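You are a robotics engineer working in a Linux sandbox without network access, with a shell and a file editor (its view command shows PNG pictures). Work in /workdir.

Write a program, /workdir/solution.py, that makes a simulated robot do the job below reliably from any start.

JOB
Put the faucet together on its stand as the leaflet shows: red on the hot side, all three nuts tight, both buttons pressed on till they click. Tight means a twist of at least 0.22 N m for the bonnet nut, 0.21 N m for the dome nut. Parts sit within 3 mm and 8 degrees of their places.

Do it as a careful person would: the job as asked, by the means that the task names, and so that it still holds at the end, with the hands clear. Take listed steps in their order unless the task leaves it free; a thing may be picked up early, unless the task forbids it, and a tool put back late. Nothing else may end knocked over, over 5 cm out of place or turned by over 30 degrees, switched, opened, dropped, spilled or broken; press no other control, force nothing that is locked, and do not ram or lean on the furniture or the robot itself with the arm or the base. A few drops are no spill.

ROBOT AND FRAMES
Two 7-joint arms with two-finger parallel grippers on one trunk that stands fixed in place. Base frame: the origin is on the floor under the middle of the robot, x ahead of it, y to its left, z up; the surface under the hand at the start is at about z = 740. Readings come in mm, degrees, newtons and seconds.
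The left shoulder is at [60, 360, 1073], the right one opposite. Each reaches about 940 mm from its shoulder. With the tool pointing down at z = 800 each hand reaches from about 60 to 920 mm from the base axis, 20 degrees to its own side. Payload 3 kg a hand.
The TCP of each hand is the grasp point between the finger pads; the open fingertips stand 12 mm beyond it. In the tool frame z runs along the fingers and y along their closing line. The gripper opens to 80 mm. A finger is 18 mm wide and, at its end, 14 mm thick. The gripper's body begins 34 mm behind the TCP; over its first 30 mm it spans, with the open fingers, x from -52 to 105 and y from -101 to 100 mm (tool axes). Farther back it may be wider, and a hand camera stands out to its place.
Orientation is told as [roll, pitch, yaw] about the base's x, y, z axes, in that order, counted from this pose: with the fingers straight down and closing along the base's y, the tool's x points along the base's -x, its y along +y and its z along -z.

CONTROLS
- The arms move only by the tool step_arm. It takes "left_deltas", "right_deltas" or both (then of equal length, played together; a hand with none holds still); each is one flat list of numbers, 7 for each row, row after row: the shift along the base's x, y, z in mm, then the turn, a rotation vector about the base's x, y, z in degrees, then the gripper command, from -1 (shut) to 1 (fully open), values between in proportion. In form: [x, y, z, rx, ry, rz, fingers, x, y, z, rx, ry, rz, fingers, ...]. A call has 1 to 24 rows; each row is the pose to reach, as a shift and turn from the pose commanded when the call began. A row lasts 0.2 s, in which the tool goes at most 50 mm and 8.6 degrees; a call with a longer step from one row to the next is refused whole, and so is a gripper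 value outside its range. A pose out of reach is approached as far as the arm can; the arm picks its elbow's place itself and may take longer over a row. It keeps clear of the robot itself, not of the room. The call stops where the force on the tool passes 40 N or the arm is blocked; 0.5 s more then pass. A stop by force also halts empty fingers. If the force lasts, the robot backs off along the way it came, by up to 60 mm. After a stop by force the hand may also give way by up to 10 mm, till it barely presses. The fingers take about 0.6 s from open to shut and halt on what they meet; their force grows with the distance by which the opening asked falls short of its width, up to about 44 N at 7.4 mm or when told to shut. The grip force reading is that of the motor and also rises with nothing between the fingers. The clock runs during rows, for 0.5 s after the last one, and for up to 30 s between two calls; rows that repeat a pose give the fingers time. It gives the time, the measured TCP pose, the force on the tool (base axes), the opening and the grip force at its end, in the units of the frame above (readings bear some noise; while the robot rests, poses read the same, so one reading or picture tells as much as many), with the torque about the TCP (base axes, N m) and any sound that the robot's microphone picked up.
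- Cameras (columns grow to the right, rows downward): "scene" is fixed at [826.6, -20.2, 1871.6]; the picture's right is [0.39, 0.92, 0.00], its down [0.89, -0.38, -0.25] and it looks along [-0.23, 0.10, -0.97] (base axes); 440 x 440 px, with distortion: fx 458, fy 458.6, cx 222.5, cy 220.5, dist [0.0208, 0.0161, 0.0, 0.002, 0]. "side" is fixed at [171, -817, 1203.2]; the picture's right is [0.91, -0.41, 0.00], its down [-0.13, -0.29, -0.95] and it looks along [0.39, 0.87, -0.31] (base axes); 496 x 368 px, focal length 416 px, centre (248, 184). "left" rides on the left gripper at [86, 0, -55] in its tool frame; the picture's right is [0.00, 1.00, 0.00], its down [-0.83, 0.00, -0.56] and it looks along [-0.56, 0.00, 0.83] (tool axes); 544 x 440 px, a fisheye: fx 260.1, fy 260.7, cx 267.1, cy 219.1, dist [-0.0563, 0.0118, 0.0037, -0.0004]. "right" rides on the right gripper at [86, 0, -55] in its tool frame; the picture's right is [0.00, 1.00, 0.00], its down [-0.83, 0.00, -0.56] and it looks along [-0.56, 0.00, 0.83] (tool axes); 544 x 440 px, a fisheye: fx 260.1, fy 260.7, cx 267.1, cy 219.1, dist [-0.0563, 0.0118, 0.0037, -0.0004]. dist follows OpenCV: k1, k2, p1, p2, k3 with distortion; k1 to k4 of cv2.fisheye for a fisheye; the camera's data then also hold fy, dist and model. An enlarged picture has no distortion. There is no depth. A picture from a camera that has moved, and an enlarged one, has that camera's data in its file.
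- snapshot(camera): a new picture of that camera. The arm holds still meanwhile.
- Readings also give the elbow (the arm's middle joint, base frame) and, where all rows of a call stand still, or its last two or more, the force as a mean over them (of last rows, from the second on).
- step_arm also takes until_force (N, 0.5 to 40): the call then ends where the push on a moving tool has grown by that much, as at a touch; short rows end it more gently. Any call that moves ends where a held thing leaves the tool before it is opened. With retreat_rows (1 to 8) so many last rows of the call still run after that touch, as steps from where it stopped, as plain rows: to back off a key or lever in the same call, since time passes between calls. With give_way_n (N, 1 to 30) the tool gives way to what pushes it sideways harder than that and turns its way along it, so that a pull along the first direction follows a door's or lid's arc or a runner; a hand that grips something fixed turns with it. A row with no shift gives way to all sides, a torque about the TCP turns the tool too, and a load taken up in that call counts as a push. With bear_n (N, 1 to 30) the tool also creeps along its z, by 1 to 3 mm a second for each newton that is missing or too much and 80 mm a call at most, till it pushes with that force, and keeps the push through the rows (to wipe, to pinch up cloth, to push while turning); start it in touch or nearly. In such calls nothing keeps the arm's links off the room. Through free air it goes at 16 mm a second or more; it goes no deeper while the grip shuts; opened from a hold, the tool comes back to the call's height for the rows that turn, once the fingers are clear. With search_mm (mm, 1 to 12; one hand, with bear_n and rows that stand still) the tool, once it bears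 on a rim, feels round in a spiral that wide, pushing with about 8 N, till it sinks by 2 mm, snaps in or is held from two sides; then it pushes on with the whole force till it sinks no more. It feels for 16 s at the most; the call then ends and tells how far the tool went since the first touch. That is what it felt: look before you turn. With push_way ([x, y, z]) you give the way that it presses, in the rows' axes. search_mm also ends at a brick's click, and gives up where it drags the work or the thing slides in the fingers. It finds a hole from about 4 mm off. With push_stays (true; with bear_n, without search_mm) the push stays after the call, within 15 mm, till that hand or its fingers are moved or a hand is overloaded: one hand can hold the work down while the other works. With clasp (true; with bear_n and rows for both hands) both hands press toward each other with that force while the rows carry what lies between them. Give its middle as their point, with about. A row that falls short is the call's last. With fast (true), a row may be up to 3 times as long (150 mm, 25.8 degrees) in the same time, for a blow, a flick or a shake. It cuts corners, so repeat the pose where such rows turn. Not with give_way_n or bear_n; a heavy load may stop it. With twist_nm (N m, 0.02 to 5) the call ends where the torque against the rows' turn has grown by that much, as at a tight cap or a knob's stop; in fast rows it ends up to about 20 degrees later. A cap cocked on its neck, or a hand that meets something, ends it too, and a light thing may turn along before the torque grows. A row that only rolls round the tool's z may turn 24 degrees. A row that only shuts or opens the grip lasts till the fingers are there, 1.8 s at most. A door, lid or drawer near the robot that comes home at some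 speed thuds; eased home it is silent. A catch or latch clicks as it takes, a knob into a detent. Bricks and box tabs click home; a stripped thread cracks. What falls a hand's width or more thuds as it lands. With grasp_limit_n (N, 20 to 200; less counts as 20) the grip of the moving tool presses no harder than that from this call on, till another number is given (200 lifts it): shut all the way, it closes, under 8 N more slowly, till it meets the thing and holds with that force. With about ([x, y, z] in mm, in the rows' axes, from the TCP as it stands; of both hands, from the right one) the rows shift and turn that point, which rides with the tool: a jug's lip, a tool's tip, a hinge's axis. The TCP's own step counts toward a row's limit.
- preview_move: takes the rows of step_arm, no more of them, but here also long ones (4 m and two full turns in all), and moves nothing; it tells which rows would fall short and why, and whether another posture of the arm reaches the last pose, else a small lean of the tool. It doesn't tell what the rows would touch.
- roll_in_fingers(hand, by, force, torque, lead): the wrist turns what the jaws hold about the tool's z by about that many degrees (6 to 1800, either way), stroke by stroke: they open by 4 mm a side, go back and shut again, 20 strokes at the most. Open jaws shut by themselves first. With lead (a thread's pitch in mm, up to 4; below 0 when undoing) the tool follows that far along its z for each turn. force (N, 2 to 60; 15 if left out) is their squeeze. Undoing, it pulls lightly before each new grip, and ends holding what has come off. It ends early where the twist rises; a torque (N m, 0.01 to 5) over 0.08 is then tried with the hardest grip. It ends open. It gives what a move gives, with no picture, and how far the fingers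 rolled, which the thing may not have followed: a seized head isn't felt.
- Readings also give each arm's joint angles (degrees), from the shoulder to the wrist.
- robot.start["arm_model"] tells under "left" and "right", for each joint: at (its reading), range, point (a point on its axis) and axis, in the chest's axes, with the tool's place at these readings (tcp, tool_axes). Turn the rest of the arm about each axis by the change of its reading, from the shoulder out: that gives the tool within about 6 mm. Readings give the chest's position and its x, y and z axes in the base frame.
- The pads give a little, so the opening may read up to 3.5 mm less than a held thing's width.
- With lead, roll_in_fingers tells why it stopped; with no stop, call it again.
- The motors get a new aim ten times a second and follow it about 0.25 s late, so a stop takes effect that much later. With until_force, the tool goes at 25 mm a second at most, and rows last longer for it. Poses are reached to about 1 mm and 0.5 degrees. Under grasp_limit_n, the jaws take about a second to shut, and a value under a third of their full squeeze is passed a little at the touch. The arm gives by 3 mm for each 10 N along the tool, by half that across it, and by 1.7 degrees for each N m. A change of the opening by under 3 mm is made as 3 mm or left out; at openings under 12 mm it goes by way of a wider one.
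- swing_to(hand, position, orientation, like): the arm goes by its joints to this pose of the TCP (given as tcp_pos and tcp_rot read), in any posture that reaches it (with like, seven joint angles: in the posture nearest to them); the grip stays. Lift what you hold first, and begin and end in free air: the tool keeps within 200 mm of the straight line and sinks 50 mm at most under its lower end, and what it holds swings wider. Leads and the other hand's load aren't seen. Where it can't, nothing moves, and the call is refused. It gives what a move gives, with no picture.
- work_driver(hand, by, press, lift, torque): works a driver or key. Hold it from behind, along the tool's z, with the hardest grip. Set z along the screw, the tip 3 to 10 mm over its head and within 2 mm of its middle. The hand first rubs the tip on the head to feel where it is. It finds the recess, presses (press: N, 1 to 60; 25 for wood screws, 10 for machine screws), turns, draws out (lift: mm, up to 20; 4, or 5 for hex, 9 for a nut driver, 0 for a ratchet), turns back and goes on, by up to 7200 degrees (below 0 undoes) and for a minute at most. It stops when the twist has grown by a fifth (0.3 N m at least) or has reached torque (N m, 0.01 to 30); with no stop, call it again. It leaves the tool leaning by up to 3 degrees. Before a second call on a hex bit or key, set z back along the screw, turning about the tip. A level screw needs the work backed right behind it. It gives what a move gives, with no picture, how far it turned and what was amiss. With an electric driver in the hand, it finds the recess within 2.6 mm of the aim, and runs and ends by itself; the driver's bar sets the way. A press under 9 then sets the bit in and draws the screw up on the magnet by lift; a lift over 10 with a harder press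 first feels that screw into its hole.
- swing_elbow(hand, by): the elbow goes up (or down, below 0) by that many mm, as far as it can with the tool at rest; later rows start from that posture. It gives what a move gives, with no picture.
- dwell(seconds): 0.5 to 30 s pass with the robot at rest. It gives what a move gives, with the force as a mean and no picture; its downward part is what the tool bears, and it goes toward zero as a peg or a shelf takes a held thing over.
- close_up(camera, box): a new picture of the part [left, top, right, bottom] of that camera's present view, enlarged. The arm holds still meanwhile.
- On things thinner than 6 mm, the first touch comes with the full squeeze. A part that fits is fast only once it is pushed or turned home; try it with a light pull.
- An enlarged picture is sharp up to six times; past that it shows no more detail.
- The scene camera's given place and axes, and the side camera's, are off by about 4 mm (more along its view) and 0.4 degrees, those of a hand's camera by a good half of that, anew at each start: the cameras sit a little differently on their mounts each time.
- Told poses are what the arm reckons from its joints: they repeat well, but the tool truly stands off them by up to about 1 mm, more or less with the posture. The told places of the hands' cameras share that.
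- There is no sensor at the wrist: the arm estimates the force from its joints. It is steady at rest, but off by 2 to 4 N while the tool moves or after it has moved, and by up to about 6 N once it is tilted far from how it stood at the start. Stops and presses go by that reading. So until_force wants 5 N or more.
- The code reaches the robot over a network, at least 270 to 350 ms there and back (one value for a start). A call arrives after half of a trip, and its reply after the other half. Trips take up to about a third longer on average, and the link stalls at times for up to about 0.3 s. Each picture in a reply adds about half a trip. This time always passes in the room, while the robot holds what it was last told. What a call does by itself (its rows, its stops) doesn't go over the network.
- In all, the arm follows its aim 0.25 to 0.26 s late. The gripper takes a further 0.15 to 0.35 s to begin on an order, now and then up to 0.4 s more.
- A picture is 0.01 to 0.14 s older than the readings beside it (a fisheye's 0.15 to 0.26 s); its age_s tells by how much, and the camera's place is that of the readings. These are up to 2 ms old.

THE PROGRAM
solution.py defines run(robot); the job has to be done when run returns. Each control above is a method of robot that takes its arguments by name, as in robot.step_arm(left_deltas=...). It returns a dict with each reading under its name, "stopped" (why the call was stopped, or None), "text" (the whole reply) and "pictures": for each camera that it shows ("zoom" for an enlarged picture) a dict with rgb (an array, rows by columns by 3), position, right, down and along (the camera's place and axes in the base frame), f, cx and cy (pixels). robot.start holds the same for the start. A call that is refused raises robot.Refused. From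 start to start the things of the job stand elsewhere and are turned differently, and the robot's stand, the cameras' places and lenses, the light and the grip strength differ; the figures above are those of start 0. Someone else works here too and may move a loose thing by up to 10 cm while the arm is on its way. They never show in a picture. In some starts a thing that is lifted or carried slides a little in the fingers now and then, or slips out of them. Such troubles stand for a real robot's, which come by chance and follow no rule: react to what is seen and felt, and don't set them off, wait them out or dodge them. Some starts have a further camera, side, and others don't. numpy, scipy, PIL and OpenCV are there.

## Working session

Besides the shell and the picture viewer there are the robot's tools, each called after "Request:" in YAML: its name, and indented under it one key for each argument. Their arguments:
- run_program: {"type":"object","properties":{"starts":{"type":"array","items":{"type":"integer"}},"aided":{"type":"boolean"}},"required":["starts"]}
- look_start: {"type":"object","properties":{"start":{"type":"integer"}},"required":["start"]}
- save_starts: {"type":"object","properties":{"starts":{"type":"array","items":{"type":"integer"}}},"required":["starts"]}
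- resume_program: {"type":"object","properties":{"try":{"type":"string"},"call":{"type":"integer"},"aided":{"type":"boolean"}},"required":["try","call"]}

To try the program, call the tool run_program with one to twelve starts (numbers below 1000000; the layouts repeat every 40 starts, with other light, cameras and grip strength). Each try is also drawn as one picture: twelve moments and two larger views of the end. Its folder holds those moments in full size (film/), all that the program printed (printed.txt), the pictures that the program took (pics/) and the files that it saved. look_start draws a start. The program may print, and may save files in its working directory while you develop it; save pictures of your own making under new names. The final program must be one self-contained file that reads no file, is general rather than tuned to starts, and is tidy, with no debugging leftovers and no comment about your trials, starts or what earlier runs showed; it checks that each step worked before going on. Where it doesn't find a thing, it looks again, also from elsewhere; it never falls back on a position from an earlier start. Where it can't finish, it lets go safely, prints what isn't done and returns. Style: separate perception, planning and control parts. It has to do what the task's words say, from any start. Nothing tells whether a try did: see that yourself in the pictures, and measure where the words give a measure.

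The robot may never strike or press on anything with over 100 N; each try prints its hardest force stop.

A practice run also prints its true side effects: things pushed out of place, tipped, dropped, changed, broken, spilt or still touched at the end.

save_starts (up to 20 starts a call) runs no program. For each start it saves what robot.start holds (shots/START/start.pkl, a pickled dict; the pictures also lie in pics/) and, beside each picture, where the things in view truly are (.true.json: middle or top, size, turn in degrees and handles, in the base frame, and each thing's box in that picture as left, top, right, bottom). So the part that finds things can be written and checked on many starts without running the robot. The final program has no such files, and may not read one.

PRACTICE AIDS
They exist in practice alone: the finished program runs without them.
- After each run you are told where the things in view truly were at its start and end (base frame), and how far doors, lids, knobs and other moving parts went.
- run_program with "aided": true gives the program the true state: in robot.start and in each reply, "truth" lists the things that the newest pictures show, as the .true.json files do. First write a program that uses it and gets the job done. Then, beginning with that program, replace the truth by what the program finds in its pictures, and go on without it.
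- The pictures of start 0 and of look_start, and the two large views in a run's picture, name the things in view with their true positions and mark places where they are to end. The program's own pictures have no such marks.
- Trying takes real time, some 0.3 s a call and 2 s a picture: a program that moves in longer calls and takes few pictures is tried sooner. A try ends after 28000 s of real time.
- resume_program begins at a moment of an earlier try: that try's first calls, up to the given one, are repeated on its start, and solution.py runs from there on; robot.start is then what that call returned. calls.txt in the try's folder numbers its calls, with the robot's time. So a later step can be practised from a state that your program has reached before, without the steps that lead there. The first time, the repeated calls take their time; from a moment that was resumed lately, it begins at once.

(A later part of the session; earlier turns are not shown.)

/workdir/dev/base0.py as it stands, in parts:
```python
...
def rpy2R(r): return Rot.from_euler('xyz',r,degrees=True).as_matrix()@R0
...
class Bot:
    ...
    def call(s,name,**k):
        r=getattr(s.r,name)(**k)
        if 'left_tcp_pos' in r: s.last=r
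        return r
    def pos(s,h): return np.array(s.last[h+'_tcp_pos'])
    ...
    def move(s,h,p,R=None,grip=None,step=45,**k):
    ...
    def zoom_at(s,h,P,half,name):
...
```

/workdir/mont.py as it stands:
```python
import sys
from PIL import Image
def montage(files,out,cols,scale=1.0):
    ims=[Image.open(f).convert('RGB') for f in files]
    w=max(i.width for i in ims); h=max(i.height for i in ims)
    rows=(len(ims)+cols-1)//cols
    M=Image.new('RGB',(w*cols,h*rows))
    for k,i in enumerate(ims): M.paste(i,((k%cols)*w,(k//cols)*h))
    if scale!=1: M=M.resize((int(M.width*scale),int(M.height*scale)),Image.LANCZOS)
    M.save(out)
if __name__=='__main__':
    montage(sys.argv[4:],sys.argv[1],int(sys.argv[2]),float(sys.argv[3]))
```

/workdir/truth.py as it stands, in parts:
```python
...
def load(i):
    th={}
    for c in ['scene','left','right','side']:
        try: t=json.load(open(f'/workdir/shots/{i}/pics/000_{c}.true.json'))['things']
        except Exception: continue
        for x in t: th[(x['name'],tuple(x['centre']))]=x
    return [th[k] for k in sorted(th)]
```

```bash
cd /workdir; d=$(ls -d runs/* | tail -1); cat $d/printed.txt; python3 mont.py /tmp/m1.png 3 1 $d/{stand_top,stand_front,stand_side,spout_top,cart,holder}.png;  python3 mont.py /tmp/m2.png 4 0.85 $d/{plate_top,plate_obl,gasket_top,gasket_obl,handle,sleeve,dome,seat,nut,button}.png
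```

```text
1.0338881015777588 ['stopped', 'text', 'clock', 'left_tcp_pos', 'left_tcp_rot', 'left_force', 'left_wrist_torque', 'left_opening', 'left_gripper_force', 'left_joint angles', 'left_elbow', 'right_tcp_pos', 'right_tcp_rot', 'right_force', 'right_wrist_torque', 'right_opening', 'right_gripper_force', 'right_joint angles', 'right_elbow', "left joints allow a turn about the tool's z of", 'chest position', 'chest axes', 'truth', 'pictures'] []
clock: 1.8
left_tcp_pos: [399.7, 450.7, 1049.5]
left_tcp_rot: [-0.2, 0.1, 0.1]
left_force: [0.8, -1.8, 0.5]
left_wrist_torque: [0.04, -0.07, 0.11]
left_opening: 80.0
left_gripper_force: 0.1
left_joint angles: [-5.3, -34.5, -9.3, 154.6, -5.9, 59.8, -10.0]
left_elbow: [-52.9, 363.1, 1380.1]
right_tcp_pos: [607.3, -114.5, 1078.8]
right_tcp_rot: [0.0, 0.0, 0.0]
right_force: [0.2, 0.4, 0.0]
right_wrist_torque: [-0.06, 0.02, 0.06]
right_opening: 80.0
right_gripper_force: 0.0
right_joint angles: [18.9, 8.6, 5.5, 106.4, -0.9, 65.0, 24.8]
right_elbow: [179.1, -310.9, 1372.9]
left joints allow a turn about the tool's z of: [250.0, -190.0]
chest position: [-0.0, -0.1, 1072.9]
chest axes: [[1.0, 0.0, 0.0], [0.0, 1.0, 0.0], [0.0, 0.0, 1.0]]
stand_top [655.   65.  936.3] [645.9  37.  957. ] [0.1, 28.8, 0.1] None
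stand_front [503.9  65.  930.1] [503.7  64.8 929.4] [0.0, -19.9, -0.2] None
stand_side [615.  -21.8 947.4] [615.4 -21.5 946.8] [-0.1, -10.0, 89.8] None
spout_top [760.   98.  879.3] [689.6  40.8 938.2] [9.4, 13.1, 44.7] None
cart [572.1 -94.  903. ] [572.3 -94.4 902.9] [-0.1, -9.9, 0.2] None
handle [ 570. -205.  846.] [ 570.4 -204.9  845.9] [0.1, 0.4, -0.1] None
sleeve [ 651. -260.  849.] [ 650.9 -260.2  849.4] [-0.2, 0.0, 0.0] None
holder [ 708.9 -140.   956.8] [ 709.4 -139.8  956.9] [0.2, -0.1, -0.1] None
dome [485.  45. 842.] [486.1  45.2 842.5] [0.1, 0.0, -0.3] None
plate_top [579.  391.  876.3] [579.1 391.5 876.6] [0.0, 33.9, -0.2] None
plate_obl [496.6 431.9 868.7] [496.6 431.5 868.1] [0.1, -9.8, -43.8] None
gasket_top [769.  328.  886.3] [745.8 336.5 928.2] [-1.5, 30.4, -4.2] None
gasket_obl [685.6 403.2 907.4] [685.8 403.  908.7] [0.0, -10.1, -59.7] None
seat [545. 262. 839.] [545.9 261.9 839.9] [0.1, 0.1, -0.2] None
nut [372. 250. 842.] [372.  249.6 843.1] [-0.3, 0.5, 0.3] None
button [498.  84. 839.] [497.8  84.2 838.8] [0.0, -0.1, -0.1] None
```

View /tmp/m1.png

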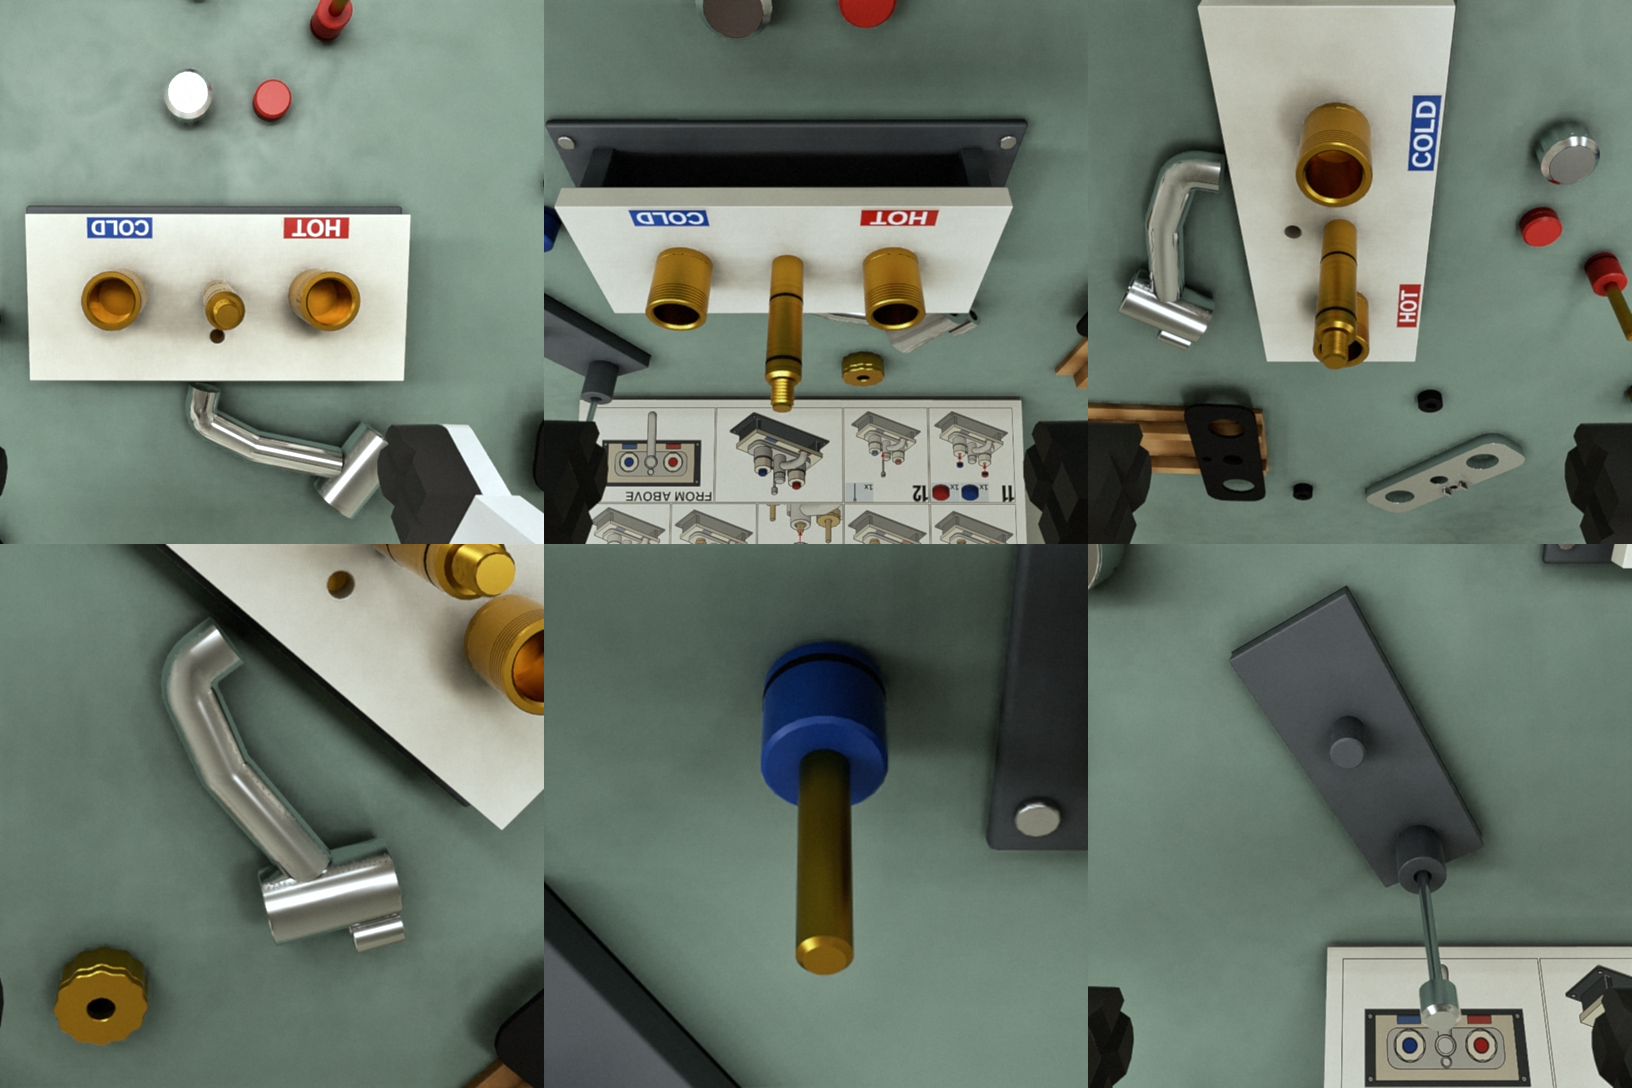

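View /tmp/m2.png

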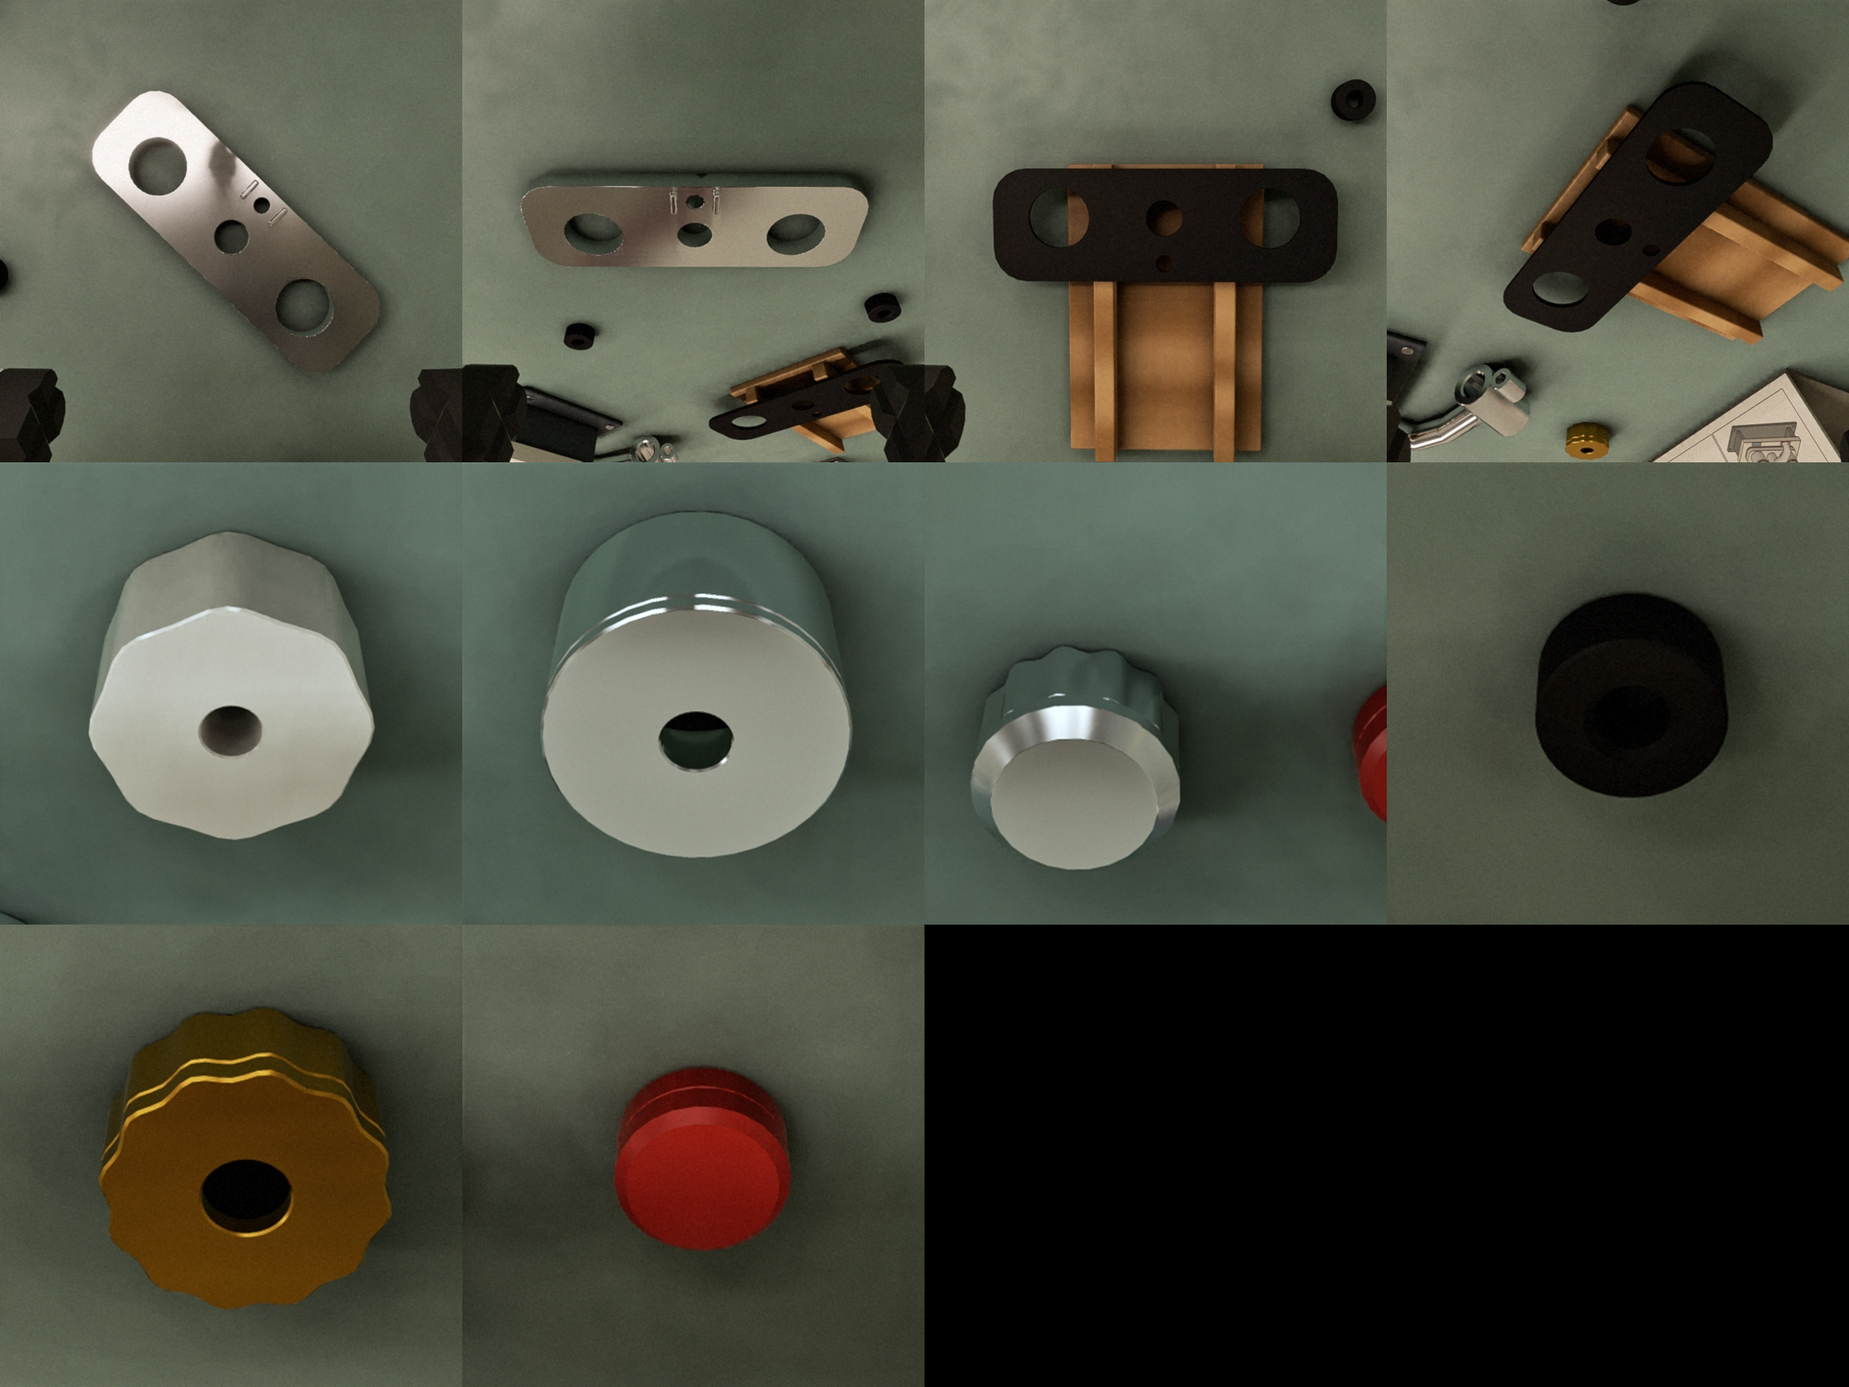

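```bash
cd /workdir/dev && cat > meas.py <<'EOF'
import pickle,numpy as np,cv2
from PIL import Image
def proj(p,P):
    d=np.asarray(P,float)-p['position']; z=d@p['along']
    return np.stack([p['cx']+p['f']*(d@p['right'])/z,p['cy']+p['f']*(d@p['down'])/z],-1)
def ray(p,u,v):
    d=p['along']+p['right']*(u-p['cx'])/p['f']+p['down']*(v-p['cy'])/p['f']; return d/np.linalg.norm(d)
def onz(p,u,v,z):
    d=ray(p,u,v); return p['position']+d*(z-p['position'][2])/d[2]
def tri(obs):
    A=np.zeros((3,3));b=np.zeros(3)
    for p,u,v in obs:
        d=ray(p,u,v);M=np.eye(3)-np.outer(d,d);A+=M;b+=M@p['position']
    X=np.linalg.solve(A,b); return X.round(1),[ (proj(p,X)-[u,v]).round(1) for p,u,v in obs]
def ortho(p,C,ex,ey,w,h,s=5,grid=10,gain=1):
    xs=(np.arange(int(w*s))-w*s/2)/s; ys=(np.arange(int(h*s))-h*s/2)/s
    P=np.array(C)+xs[None,:,None]*np.array(ex)+ys[:,None,None]*np.array(ey)
    uv=proj(p,P).astype(np.float32)
    im=cv2.remap(p['rgb'],uv[...,0],uv[...,1],cv2.INTER_CUBIC)
    im=(255*(im/255.)**(1/gain)).astype(np.uint8)
    ov=im.copy()
    for g in np.arange(-200,200,grid):
        x=int(round(g*s+w*s/2));y=int(round(g*s+h*s/2))
        cv2.line(ov,(x,0),(x,im.shape[0]),(255,255,0) if g else (255,0,255),1);cv2.line(ov,(0,y),(im.shape[1],y),(255,255,0) if g else (255,0,255),1)
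    return cv2.addWeighted(im,.7,ov,.3,0)
def L(d,n): return pickle.load(open(f'/workdir/runs/{d}/{n}.pkl','rb'))
EOF
python3 - <<'EOF'
from meas import *
d='005_start0'
a=np.radians
def ax(y): return [np.cos(a(y)),np.sin(a(y)),0],[np.sin(a(y)),-np.cos(a(y)),0]
A=ortho(L(d,'spout_top'),[720,98,755],*ax(54+90),100,170,5)
B=ortho(L(d,'plate_top'),[539,391,750],*ax(46+90),70,170,5)
C=ortho(L(d,'gasket_top'),[729,328,761],*ax(-94+90),70,170,5,gain=2)
Image.fromarray(np.hstack([A,B,C])).save('/tmp/m1.png')
t,f,s=L(d,'stand_top'),L(d,'stand_front'),L(d,'stand_side')
print('cold top',tri([(t,111,300),(f,679-544,303),(s,1334-1088,172)]))
print('hot top',tri([(t,331,301),(f,895-544,303)]))
print('post top',tri([(t,227,314),(f,783-544,404),(s,1333-1088,356)]))
print('rod hole',tri([(t,217,336),(s,1293-1088,232)]))
print('corner',tri([(t,26,213),(f,555-544,206)]),tri([(t,410,215),(f,1013-544,205)]),tri([(t,30,380),(f,614-544,313)]),tri([(t,404,380),(f,967-544,313),(s,1267-1088,361)]))
print('screws',onz(f,566-544,143,746),onz(f,1007-544,143,746),onz(f,547-544,123,745),onz(f,1027-544,122,745))
EOF
```

```text
cold top (array([ 6.236e+02, -8.000e-01,  8.135e+02]), [array([2.5, 0.5]), array([-0.5,  2. ]), array([ 1.9, -3.2])])
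hot top (array([624. , 102.5, 812.7]), [array([-2.3, -0.1]), array([2.3, 0.5])])
post top (array([624.2,  50. , 861.9]), [array([-0.3,  2.4]), array([-0.4, -1.1]), array([2., 1.])])
rod hole (array([645.8,  50.1, 789.2]), [array([0. , 0.5]), array([ 0.6, -0.1])])
corner (array([580.7, -49.2, 789.7]), [array([0.1, 0.1]), array([-0.1, -0. ])]) (array([581.8, 150.3, 788.9]), [array([-0.4,  0. ]), array([0.4, 0.1])]) (array([669.1, -49.9, 790. ]), [array([-0.1, -0. ]), array([ 0.1, -0. ])]) (array([669.8, 149.6, 789.9]), [array([-1.3,  0.8]), array([ 0.9, -0.2]), array([0.6, 0.4])])
screws [583.47332087 -57.02844057 746.        ] [584.16837301 156.89200257 746.        ] [572.18277386 -62.02977663 745.        ] [572.32495363 163.17440616 745.        ]
```

View /tmp/m1.png

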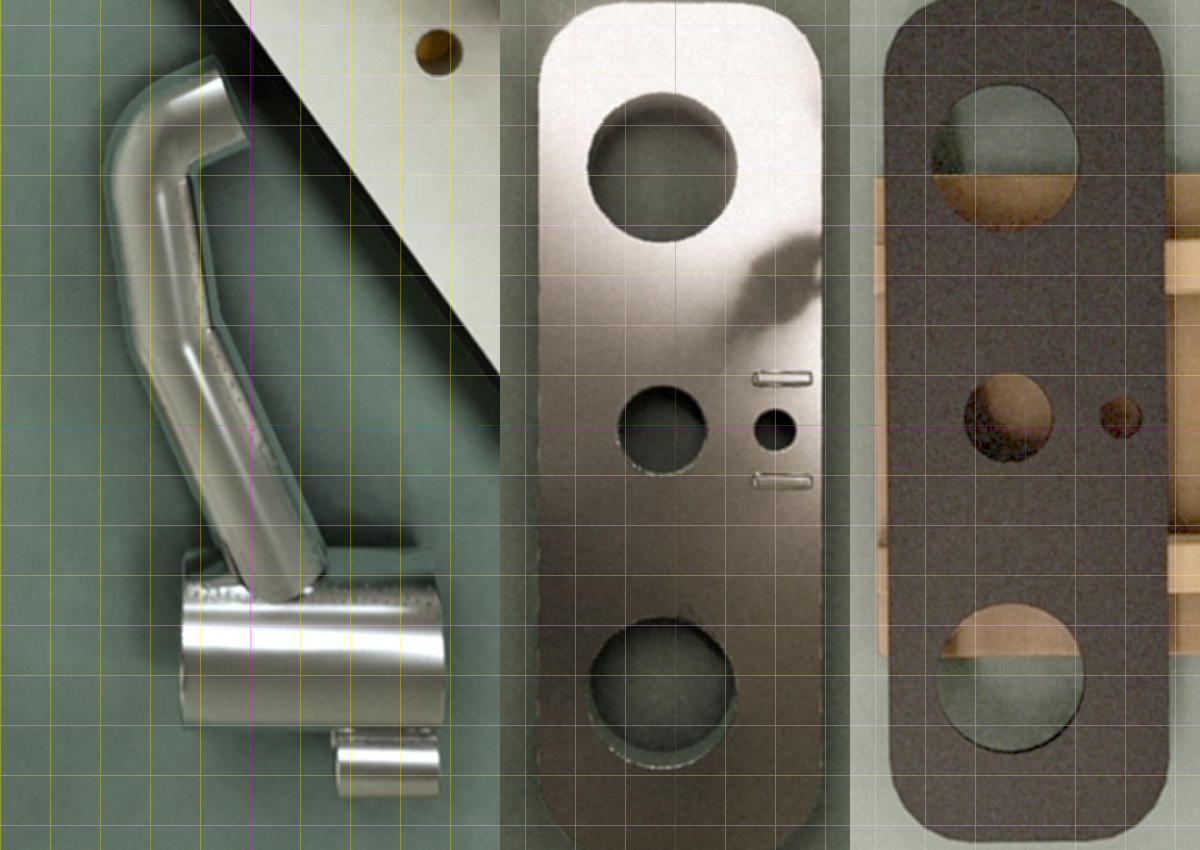

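```bash
cd /workdir/dev && cat > e2.py <<'EOF'
def run(robot):
    b=Bot(robot)
    def view(h,P,yaw,pitch,dist,half,name):
        R=Rot.from_euler('z',yaw,degrees=True).as_matrix()@rpy2R([0,pitch,0])
        al=R@np.array([-.5611,0,.8278])
        p=np.array(P)-al*dist-R@np.array([86,0,-55.])
        b.move(h,[*b.pos(h)[:2],max(b.pos(h)[2],930)])
        b.move(h,[p[0],p[1],max(p[2],930)],R)
        r=b.move(h,p,R)
        print(name,p.round(1),b.pos(h),b.last[h+'_tcp_rot'],r['stopped'])
        q=b.zoom_at(h,P,half,name); q['tcp']=b.pos(h); q['R']=b.R(h); pickle.dump(q,open(name+'.pkl','wb'))
    def side(name):
        p=robot.close_up(camera='side',box=[148,84,348,234])['pictures']['zoom']; p['tcp']=b.pos('right'); p['R']=b.R('right')
        Image.fromarray(p['rgb']).save(name+'.png'); pickle.dump(p,open(name+'.pkl','wb'))
    b.move('left',[400,450,1050],rpy2R([0,0,0]))
    S=np.array([171,-817,1203.2]); al=np.array([0.3873,0.8674,-0.3124])
    P=S+al*600; 
    tilt=Rot.from_rotvec(np.array([0.9131,-0.4077,0])*-18.2,degrees=True).as_matrix()
    b.move('right',P,tilt@rpy2R([0,0,65.94]),grip=-0.1); side('g1')
    b.move('right',P,tilt@rpy2R([0,0,-24.06])); side('g2')
    b.move('right',[500,-100,1000],rpy2R([0,0,0]),grip=1)
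    for k,yaw in enumerate([0,60,120,-60,-120]):
        view('right',[625,50,800],yaw,0,240,115,'s%d'%k)
    view('right',[625,50,825],0,-45,200,80,'s5')
EOF
cat base0.py e2.py > ../solution.py
```

```text
(no output)
```

Request:
run_program:
  starts: [0]
  aided: true

```text
start 0: the program ran to its end; ended at 47 s after 30 calls; force stops 0; side effects: none; picture: runs/006_start0/film.png
truly, at the start (base frame, mm): deck gasket middle [729.0, 328.0, 759.0], turned -94.0 degrees; deck plate middle [539.0, 391.0, 747.0], turned 46.0 degrees; valve seat middle [673.0, 426.0, 745.0], turned 22.0 degrees; red cartridge middle [468.0, 116.0, 770.0], turned -121.0 degrees; trim sleeve middle [666.0, -260.0, 755.0], turned 88.0 degrees; faucet handle middle [392.0, -95.0, 752.0], turned -36.0 degrees; valve seat middle [560.0, 262.0, 745.0], turned 29.0 degrees; blue cartridge middle [645.0, -94.0, 770.0], turned 158.0 degrees; trim sleeve middle [747.0, -335.0, 755.0], turned 8.0 degrees; faucet handle middle [585.0, -205.0, 752.0], turned 114.0 degrees; faucet spout middle [720.0, 98.0, 753.0], turned 54.0 degrees; lift rod middle [815.0, -111.0, 810.0], turned -61.0 degrees; bonnet nut middle [387.0, 250.0, 748.0], turned -113.0 degrees; red index button middle [513.0, 84.0, 745.0], turned 154.0 degrees; bonnet nut middle [830.0, 103.0, 748.0], turned -7.0 degrees; blue index button middle [443.0, 40.0, 745.0], turned 124.0 degrees
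truly, at the end (base frame, mm): deck gasket middle [729.0, 328.0, 759.0], turned -94.0 degrees; deck plate middle [539.0, 391.0, 747.0], turned 46.0 degrees; valve seat middle [673.0, 426.0, 745.0], turned 22.0 degrees; red cartridge middle [468.0, 116.0, 770.0], turned -121.0 degrees; trim sleeve middle [666.0, -260.0, 755.0], turned 88.0 degrees; faucet handle middle [392.0, -95.0, 752.0], turned -36.0 degrees; valve seat middle [560.0, 262.0, 745.0], turned 29.0 degrees; blue cartridge middle [645.0, -94.0, 770.0], turned 158.0 degrees; trim sleeve middle [747.0, -335.0, 755.0], turned 8.0 degrees; faucet handle middle [585.0, -205.0, 752.0], turned 114.0 degrees; faucet spout middle [720.0, 98.0, 753.0], turned 54.0 degrees; lift rod middle [815.0, -111.0, 810.0], turned -61.0 degrees; bonnet nut middle [387.0, 250.0, 748.0], turned -113.0 degrees; red index button middle [513.0, 84.0, 745.0], turned 154.0 degrees; bonnet nut middle [830.0, 103.0, 748.0], turned -7.0 degrees; blue index button middle [443.0, 40.0, 745.0], turned 124.0 degrees
s0 [576.3  50.  943.7] [576.6  50.4 944.7] [0.2, -0.2, 0.0] None
s1 [600.7   7.9 943.7] [600.4   7.8 943.4] [-0.1, 0.1, 59.8] None
s2 [649.3   7.9 943.7] [650.    7.5 944.6] [-0.1, 0.0, 119.9] None
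s3 [600.7  92.1 943.7] [600.2  92.  943.8] [-0.1, 0.0, -60.0] None
s4 [649.3  92.1 943.7] [641.6  91.4 943.1] [0.1, -0.1, -110.1] None
s5 [528.3  50.  884.6] [528.4  49.9 884.5] [0.1, -44.7, -0.5] None
```

```bash
cd /workdir/dev; python3 - <<'EOF'
from meas import *
d='006_start0'
p=L(d,'g1');q=L(d,'g2');s=L(d,'s5')
A=ortho(p,p['tcp']-40*p['R'][:,2],p['R'][:,1],p['R'][:,2],220,120,3.5)
B=ortho(q,q['tcp']-40*q['R'][:,2],q['R'][:,0],q['R'][:,2],220,120,3.5)
C=ortho(s,[625,50,830],[0,-1,0],[0,0,-1],154,90,10)
Image.fromarray(np.vstack([np.hstack([A,B]),C])).save('/tmp/m1.png')
EOF
```

```text
(no output)
```

View /tmp/m1.png

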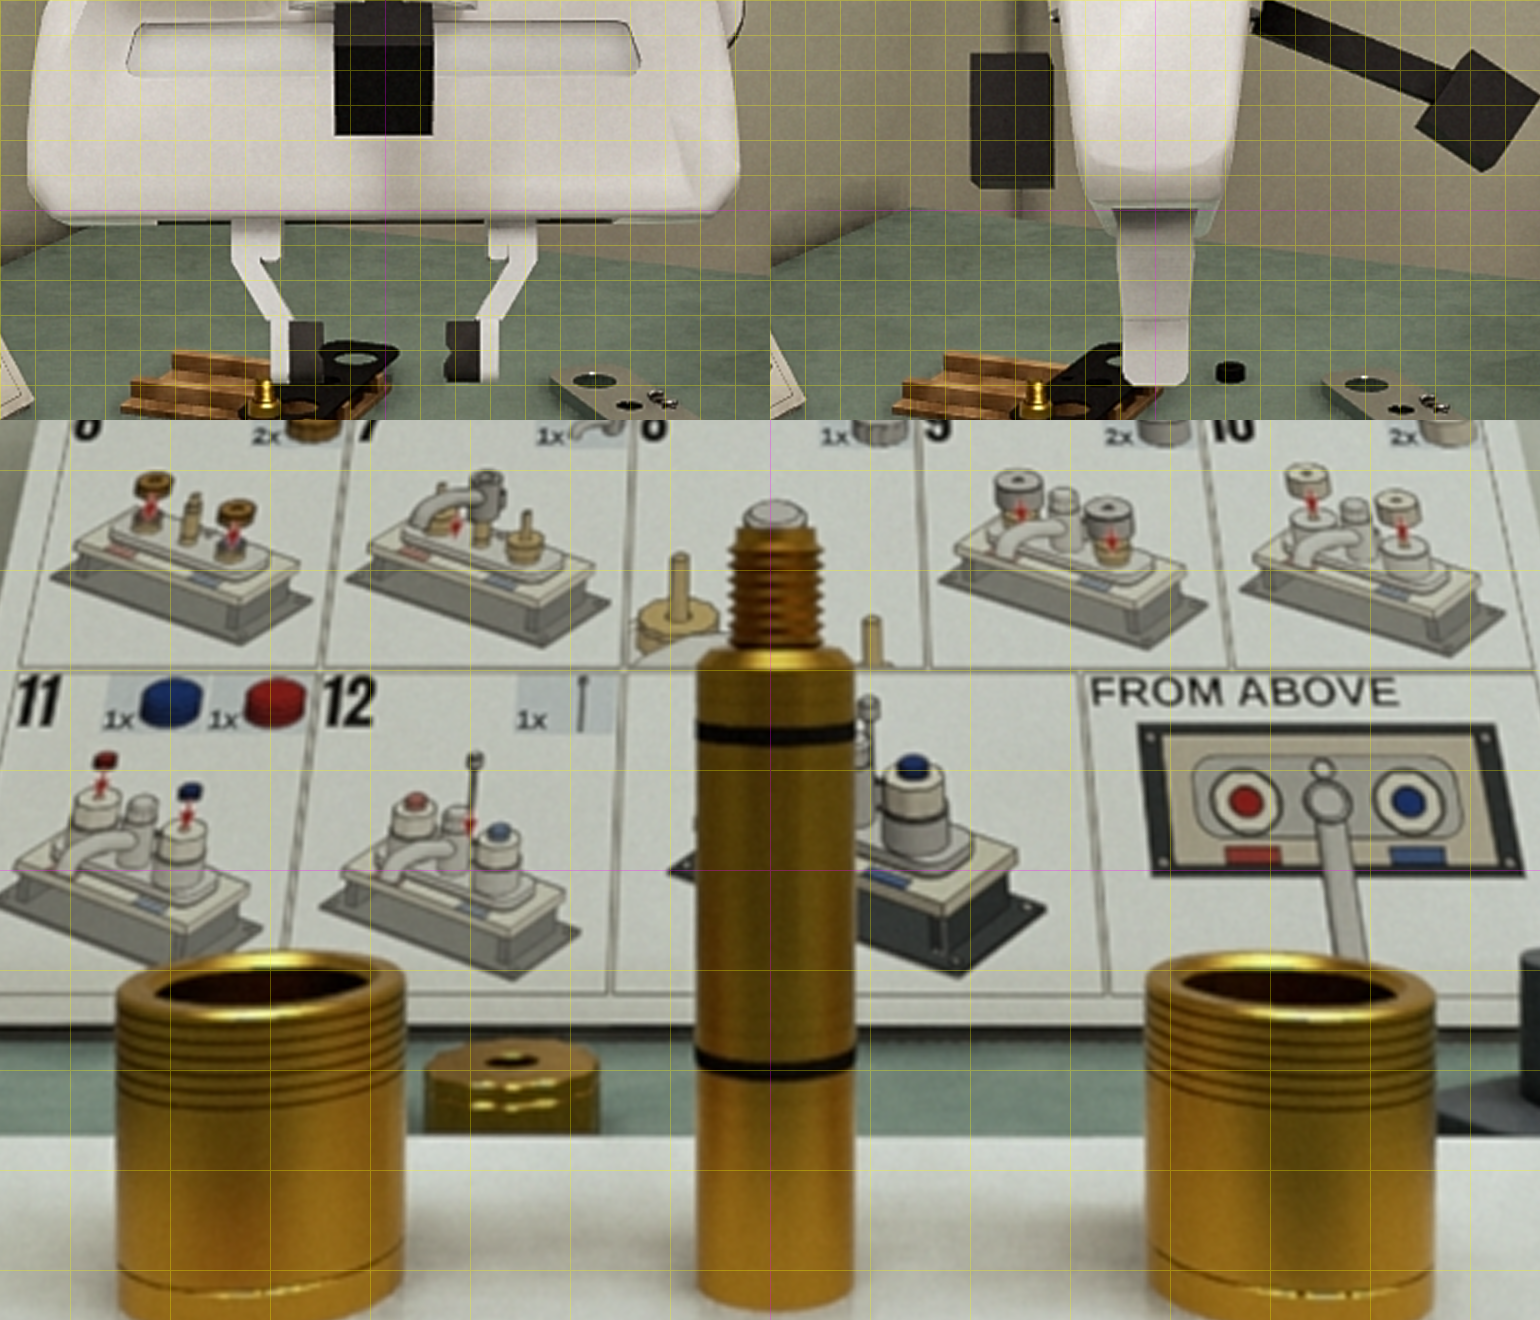

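```bash
cd /workdir/dev && cat > fit0.py <<'EOF'
import numpy as np, cv2, pickle
from scipy.spatial.transform import Rotation as Rot
from scipy.optimize import least_squares
from PIL import Image
class View:
    def __init__(s,pic):
        s.rgb=pic['rgb']; s.R=np.stack([pic['right'],pic['down'],pic['along']],1); s.p=np.array(pic['position'])
        s.f=pic['f']; s.c=np.array([pic['cx'],pic['cy']])
        s.L=cv2.GaussianBlur(np.log(s.rgb.astype(np.float32)+15),(0,0),0.8)
    def project(s,P,m=np.zeros(6)):
        R=s.R@Rot.from_rotvec(m[3:],degrees=True).as_matrix(); q=(P-(s.p+s.R@m[:3]))@R
        return s.c+s.f*q[...,:2]/q[...,2:]
    def edges(s,uv,n,reach):
        t=np.arange(-reach-1,reach+1.01,0.5)
        tang=np.stack([-n[:,1],n[:,0]],1); prof=0
        for o in (-2,-1,0,1,2):
            g=(uv[:,None]+tang[:,None]*o+n[:,None]*t[None,:,None]).astype(np.float32)
            prof=prof+cv2.remap(s.L,g[...,0],g[...,1],cv2.INTER_LINEAR,borderMode=cv2.BORDER_REPLICATE)/5
        d=np.linalg.norm(prof[:,2:]-prof[:,:-2],axis=2); t=t[1:-1]
        k=np.argmax((d*np.exp(-.5*(t/reach)**2))[:,1:-1],1)+1; i=np.arange(len(k))
        a,b,c=d[i,k-1],d[i,k],d[i,k+1]
        off=t[k]+0.5*np.clip(.5*(a-c)/np.minimum(a-2*b+c,-1e-6),-1,1)
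        return off,b
def seg(a,b,n):
    a=np.array(a,float);b=np.array(b,float);t=(np.arange(n)+.5)/n
    return a+t[:,None]*(b-a),np.tile((b-a)/np.linalg.norm(b-a),(n,1))
def rect(x0,x1,y0,y1,z,n,m):
    return [seg([x0,y0,z],[x1,y0,z],n),seg([x1,y0,z],[x1,y1,z],m),seg([x1,y1,z],[x0,y1,z],n),seg([x0,y1,z],[x0,y0,z],m)]
def circ(x,y,z,r,n=40):
    a=np.arange(n)*2*np.pi/n
    return np.stack([x+r*np.cos(a),y+r*np.sin(a),z+0*a],1),np.stack([-np.sin(a),np.cos(a),0*a],1)
def sil(x,y,z0,z1,r,eye,n=12):
    d=eye[:2]-[x,y];D=np.linalg.norm(d);a=np.arctan2(d[1],d[0]);b=np.arccos(min(1,r/D))
    return [seg([x+r*np.cos(a+k*b),y+r*np.sin(a+k*b),z0],[x+r*np.cos(a+k*b),y+r*np.sin(a+k*b),z1],n) for k in (1,-1)]
EOF
cat > t1.py <<'EOF'
from fit0 import *
V=[View(pickle.load(open(f'/workdir/runs/006_start0/s{k}.pkl','rb'))) for k in range(5)]
names='x y yaw m0 m1 m2 m3 m4 m5 dx0 dx1 dy lx0 lx1 ly0 ly1 ry0 ry1 vy rin zv rv rp hx rh zp rt'.split()
x0=np.array([625,50,0, 0,0,0,0,0,0, -45,45,100, -43,-33,35,67,-67,-35, 51,10.8,30,14,8,22,4,75,4.],float)
def model(x,v):
    g=dict(zip(names,x)); Rz=Rot.from_euler('z',g['yaw'],degrees=True).as_matrix(); o=np.array([g['x'],g['y'],790])
    eye=(v.p-o)@Rz
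    C=rect(g['dx0'],g['dx1'],-g['dy'],g['dy'],0,20,40)+rect(g['lx0'],g['lx1'],g['ly0'],g['ly1'],0.1,5,12)+rect(g['lx0'],g['lx1'],g['ry0'],g['ry1'],0.1,5,12)
    for k in (1,-1): C+=[circ(0,k*g['vy'],g['zv'],g['rin'])]+sil(0,k*g['vy'],4,26,g['rv'],eye)
    C+=sil(0,0,3,58,g['rp'],eye,20)+[circ(g['hx'],0,0,g['rh'],16),circ(0,0,g['zp'],g['rt'],16)]
    P=np.vstack([c[0] for c in C])@Rz.T+o;T=np.vstack([c[1] for c in C])@Rz.T
    return P,T
x=x0.copy()
for reach,free in [(10,9),(6,9),(6,99),(4,99),(3,99),(2,99),(2,99)]:
    obs=[]
    for v in V:
        P,T=model(x,v);uv=v.project(P,x[3:9]);t=v.project(P+T*.1,x[3:9])-uv;n=np.stack([-t[:,1],t[:,0]],1);n/=np.linalg.norm(n,axis=1)[:,None]
        off,s=v.edges(uv,n,reach);ok=(s>.03)&(uv>4).all(1)&(uv<540).all(1)
        obs.append((uv+n*off[:,None],n,ok))
    def res(y):
        z=x.copy();z[:len(y)]=y
        return np.concatenate([(((v.project(model(z,v)[0],z[3:9])-q)*n).sum(1))[ok] for v,(q,n,ok) in zip(V,obs)]+[(z-x0)[3:]*.1,[(z[11]-100)*300]])
    r=least_squares(res,x[:free],loss='cauchy',f_scale=reach/5);x[:free]=r.x
    print(reach,np.median(abs(r.fun)))
print({k:round(float(a),2) for k,a in zip(names,x)})
ims=[]
for v,(q,n,ok) in zip(V,obs):
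    im=cv2.resize(v.rgb,None,fx=1.5,fy=1.5)
    for u in v.project(model(x,v)[0],x[3:9]): cv2.circle(im,tuple(((u+.5)*1.5*16-8).astype(int)),10,(255,0,255),-1,cv2.LINE_AA,4)
    ims.append(im)
Image.fromarray(np.hstack(ims[:2])).save('/tmp/m1.png')
EOF
python3 t1.py
```

```text
10 1.65630399433621
6 1.4493418565882283
6 0.585209588657148
4 0.4127116112033758
3 0.3761265122843658
2 0.34902713769701954
2 0.346350123823739
{'x': 624.14, 'y': 50.09, 'yaw': 1.54, 'm0': -3.21, 'm1': 0.86, 'm2': 1.53, 'm3': 0.03, 'm4': 0.86, 'm5': -1.4, 'dx0': -42.06, 'dx1': 45.94, 'dy': 100.0, 'lx0': -40.11, 'lx1': -29.55, 'ly0': 34.18, 'ly1': 67.32, 'ry0': -67.34, 'ry1': -34.22, 'vy': 50.82, 'rin': 10.3, 'zv': 28.77, 'rv': 13.39, 'rp': 7.59, 'hx': 21.85, 'rh': 3.57, 'zp': 73.87, 'rt': 4.4}
```

View /tmp/m1.png

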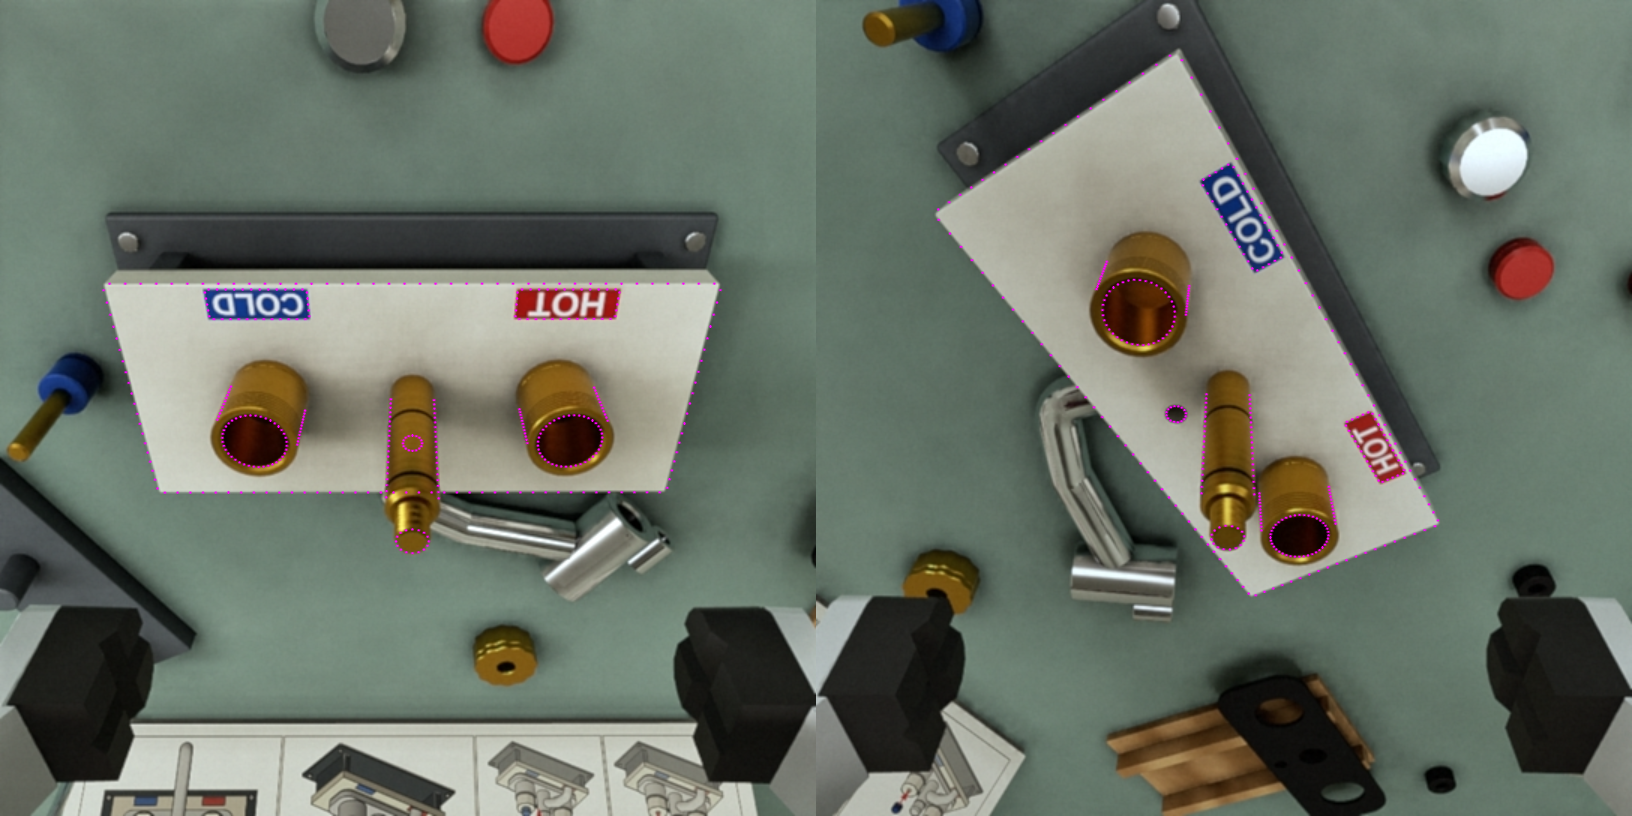

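```bash
cd /workdir/dev && sed -i 's/np.log(s.rgb.astype(np.float32)+15)/s.rgb.astype(np.float32)\/128/' fit0.py && sed -i 's/(z-x0)\[3:\]\*.1,/(z-x0)[3:]*.1,z[6:9]*10,/' t1.py && python3 t1.py | tail -2
cat > e3.py <<'EOF'
def brief(b,h,tag):
    r=b.last
    extra=[l for l in r['text'].split('\n') if not l.startswith(('clock','left_','right_','chest','left joints','right joints'))]
    print(tag,r['clock'],r[h+'_tcp_pos'],r[h+'_tcp_rot'],'F',r[h+'_force'],'T',r[h+'_wrist_torque'],'open',r[h+'_opening'],r[h+'_gripper_force'],r['stopped'],extra)
def T(b,name,near=None):
    r=b.r.snapshot(camera='side'); L=[t for t in r['truth'] if t['name']==name]
    if near is not None: L.sort(key=lambda t:np.linalg.norm(np.array(t['centre'][:2])-near[:2]))
    print('   truth',name,[(t['centre'],t['yaw'],t['tilt'],t['foot_top_z']) for t in L[:1]])
def sidepic(b,name,box=[225,150,325,250]):
    Image.fromarray(b.r.close_up(camera='side',box=box)['pictures']['zoom']['rgb']).save(name+'.png')
def handpic(b,h,name,off=0,half=60):
    q=b.zoom_at(h,b.pos(h)+b.R(h)[:,2]*off,half,name); q['tcp']=b.pos(h); q['R']=b.R(h); q['opening']=b.last[h+'_opening']; pickle.dump(q,open(name+'.pkl','wb'))
def fine(b,h,p,R=None,grip=None):
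    b.move(h,p,R,grip)
    for _ in range(3):
        if np.linalg.norm(b.pos(h)-p)<0.35: break
        b.move(h,p,R)
def G(w): return w/40-1
def grip(b,h,g,lim=200):
    b.grip[h]=g; b.call('step_arm',**{h+'_deltas':[0,0,0,0,0,0,g]},grasp_limit_n=lim)
def pick(b,h,x,y,z,yaw,w,lim=200,zs=930):
    R=rpy2R([0,0,yaw])
    b.move(h,[*b.pos(h)[:2],zs]); b.move(h,[x,y,zs],R,G(min(80,w+16))); fine(b,h,np.array([x,y,z+25]),R); brief(b,h,'above'); b.move(h,[x,y,z],R); brief(b,h,'at')
    grip(b,h,-1,lim); brief(b,h,'gripped')
    b.move(h,[x,y,zs])
def down(b,h,z,f=8):
    b.move(h,[*b.pos(h)[:2],z],step=6,until_force=f); brief(b,h,'down')
SX,SY=624.1,50.1
def run(robot):
    b=Bot(robot); h='left'
    b.move('right',[450,-400,1050],rpy2R([0,0,0]))
    a=np.radians(-4); pick(b,h,729,328,763,90-4,55,20)
    handpic(b,h,'gasket_held',0,110); T(b,'deck gasket')
    R=rpy2R([0,0,90]); b.move(h,[SX+2.5,SY,930],R); fine(b,h,np.array([SX+2.5,SY,880]),R); brief(b,h,'hover'); T(b,'deck gasket'); handpic(b,h,'gasket_hover',20,110); sidepic(b,'a1')
    down(b,h,795); T(b,'deck gasket'); sidepic(b,'a2')
    grip(b,h,G(68)); b.move(h,[SX,SY,930]); T(b,'deck gasket'); sidepic(b,'a3')
EOF
cat base0.py e3.py > ../solution.py
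```

```text
2 0.26604569362812014
{'x': 624.22, 'y': 50.07, 'yaw': -0.03, 'm0': 0.28, 'm1': 1.12, 'm2': 0.21, 'm3': 0.11, 'm4': 0.0, 'm5': -0.09, 'dx0': -42.26, 'dx1': 45.98, 'dy': 100.0, 'lx0': -40.53, 'lx1': -29.7, 'ly0': 34.19, 'ly1': 67.9, 'ry0': -67.89, 'ry1': -34.2, 'vy': 50.93, 'rin': 11.26, 'zv': 30.55, 'rv': 13.71, 'rp': 7.8, 'hx': 21.87, 'rh': 3.79, 'zp': 74.33, 'rt': 4.52}
```

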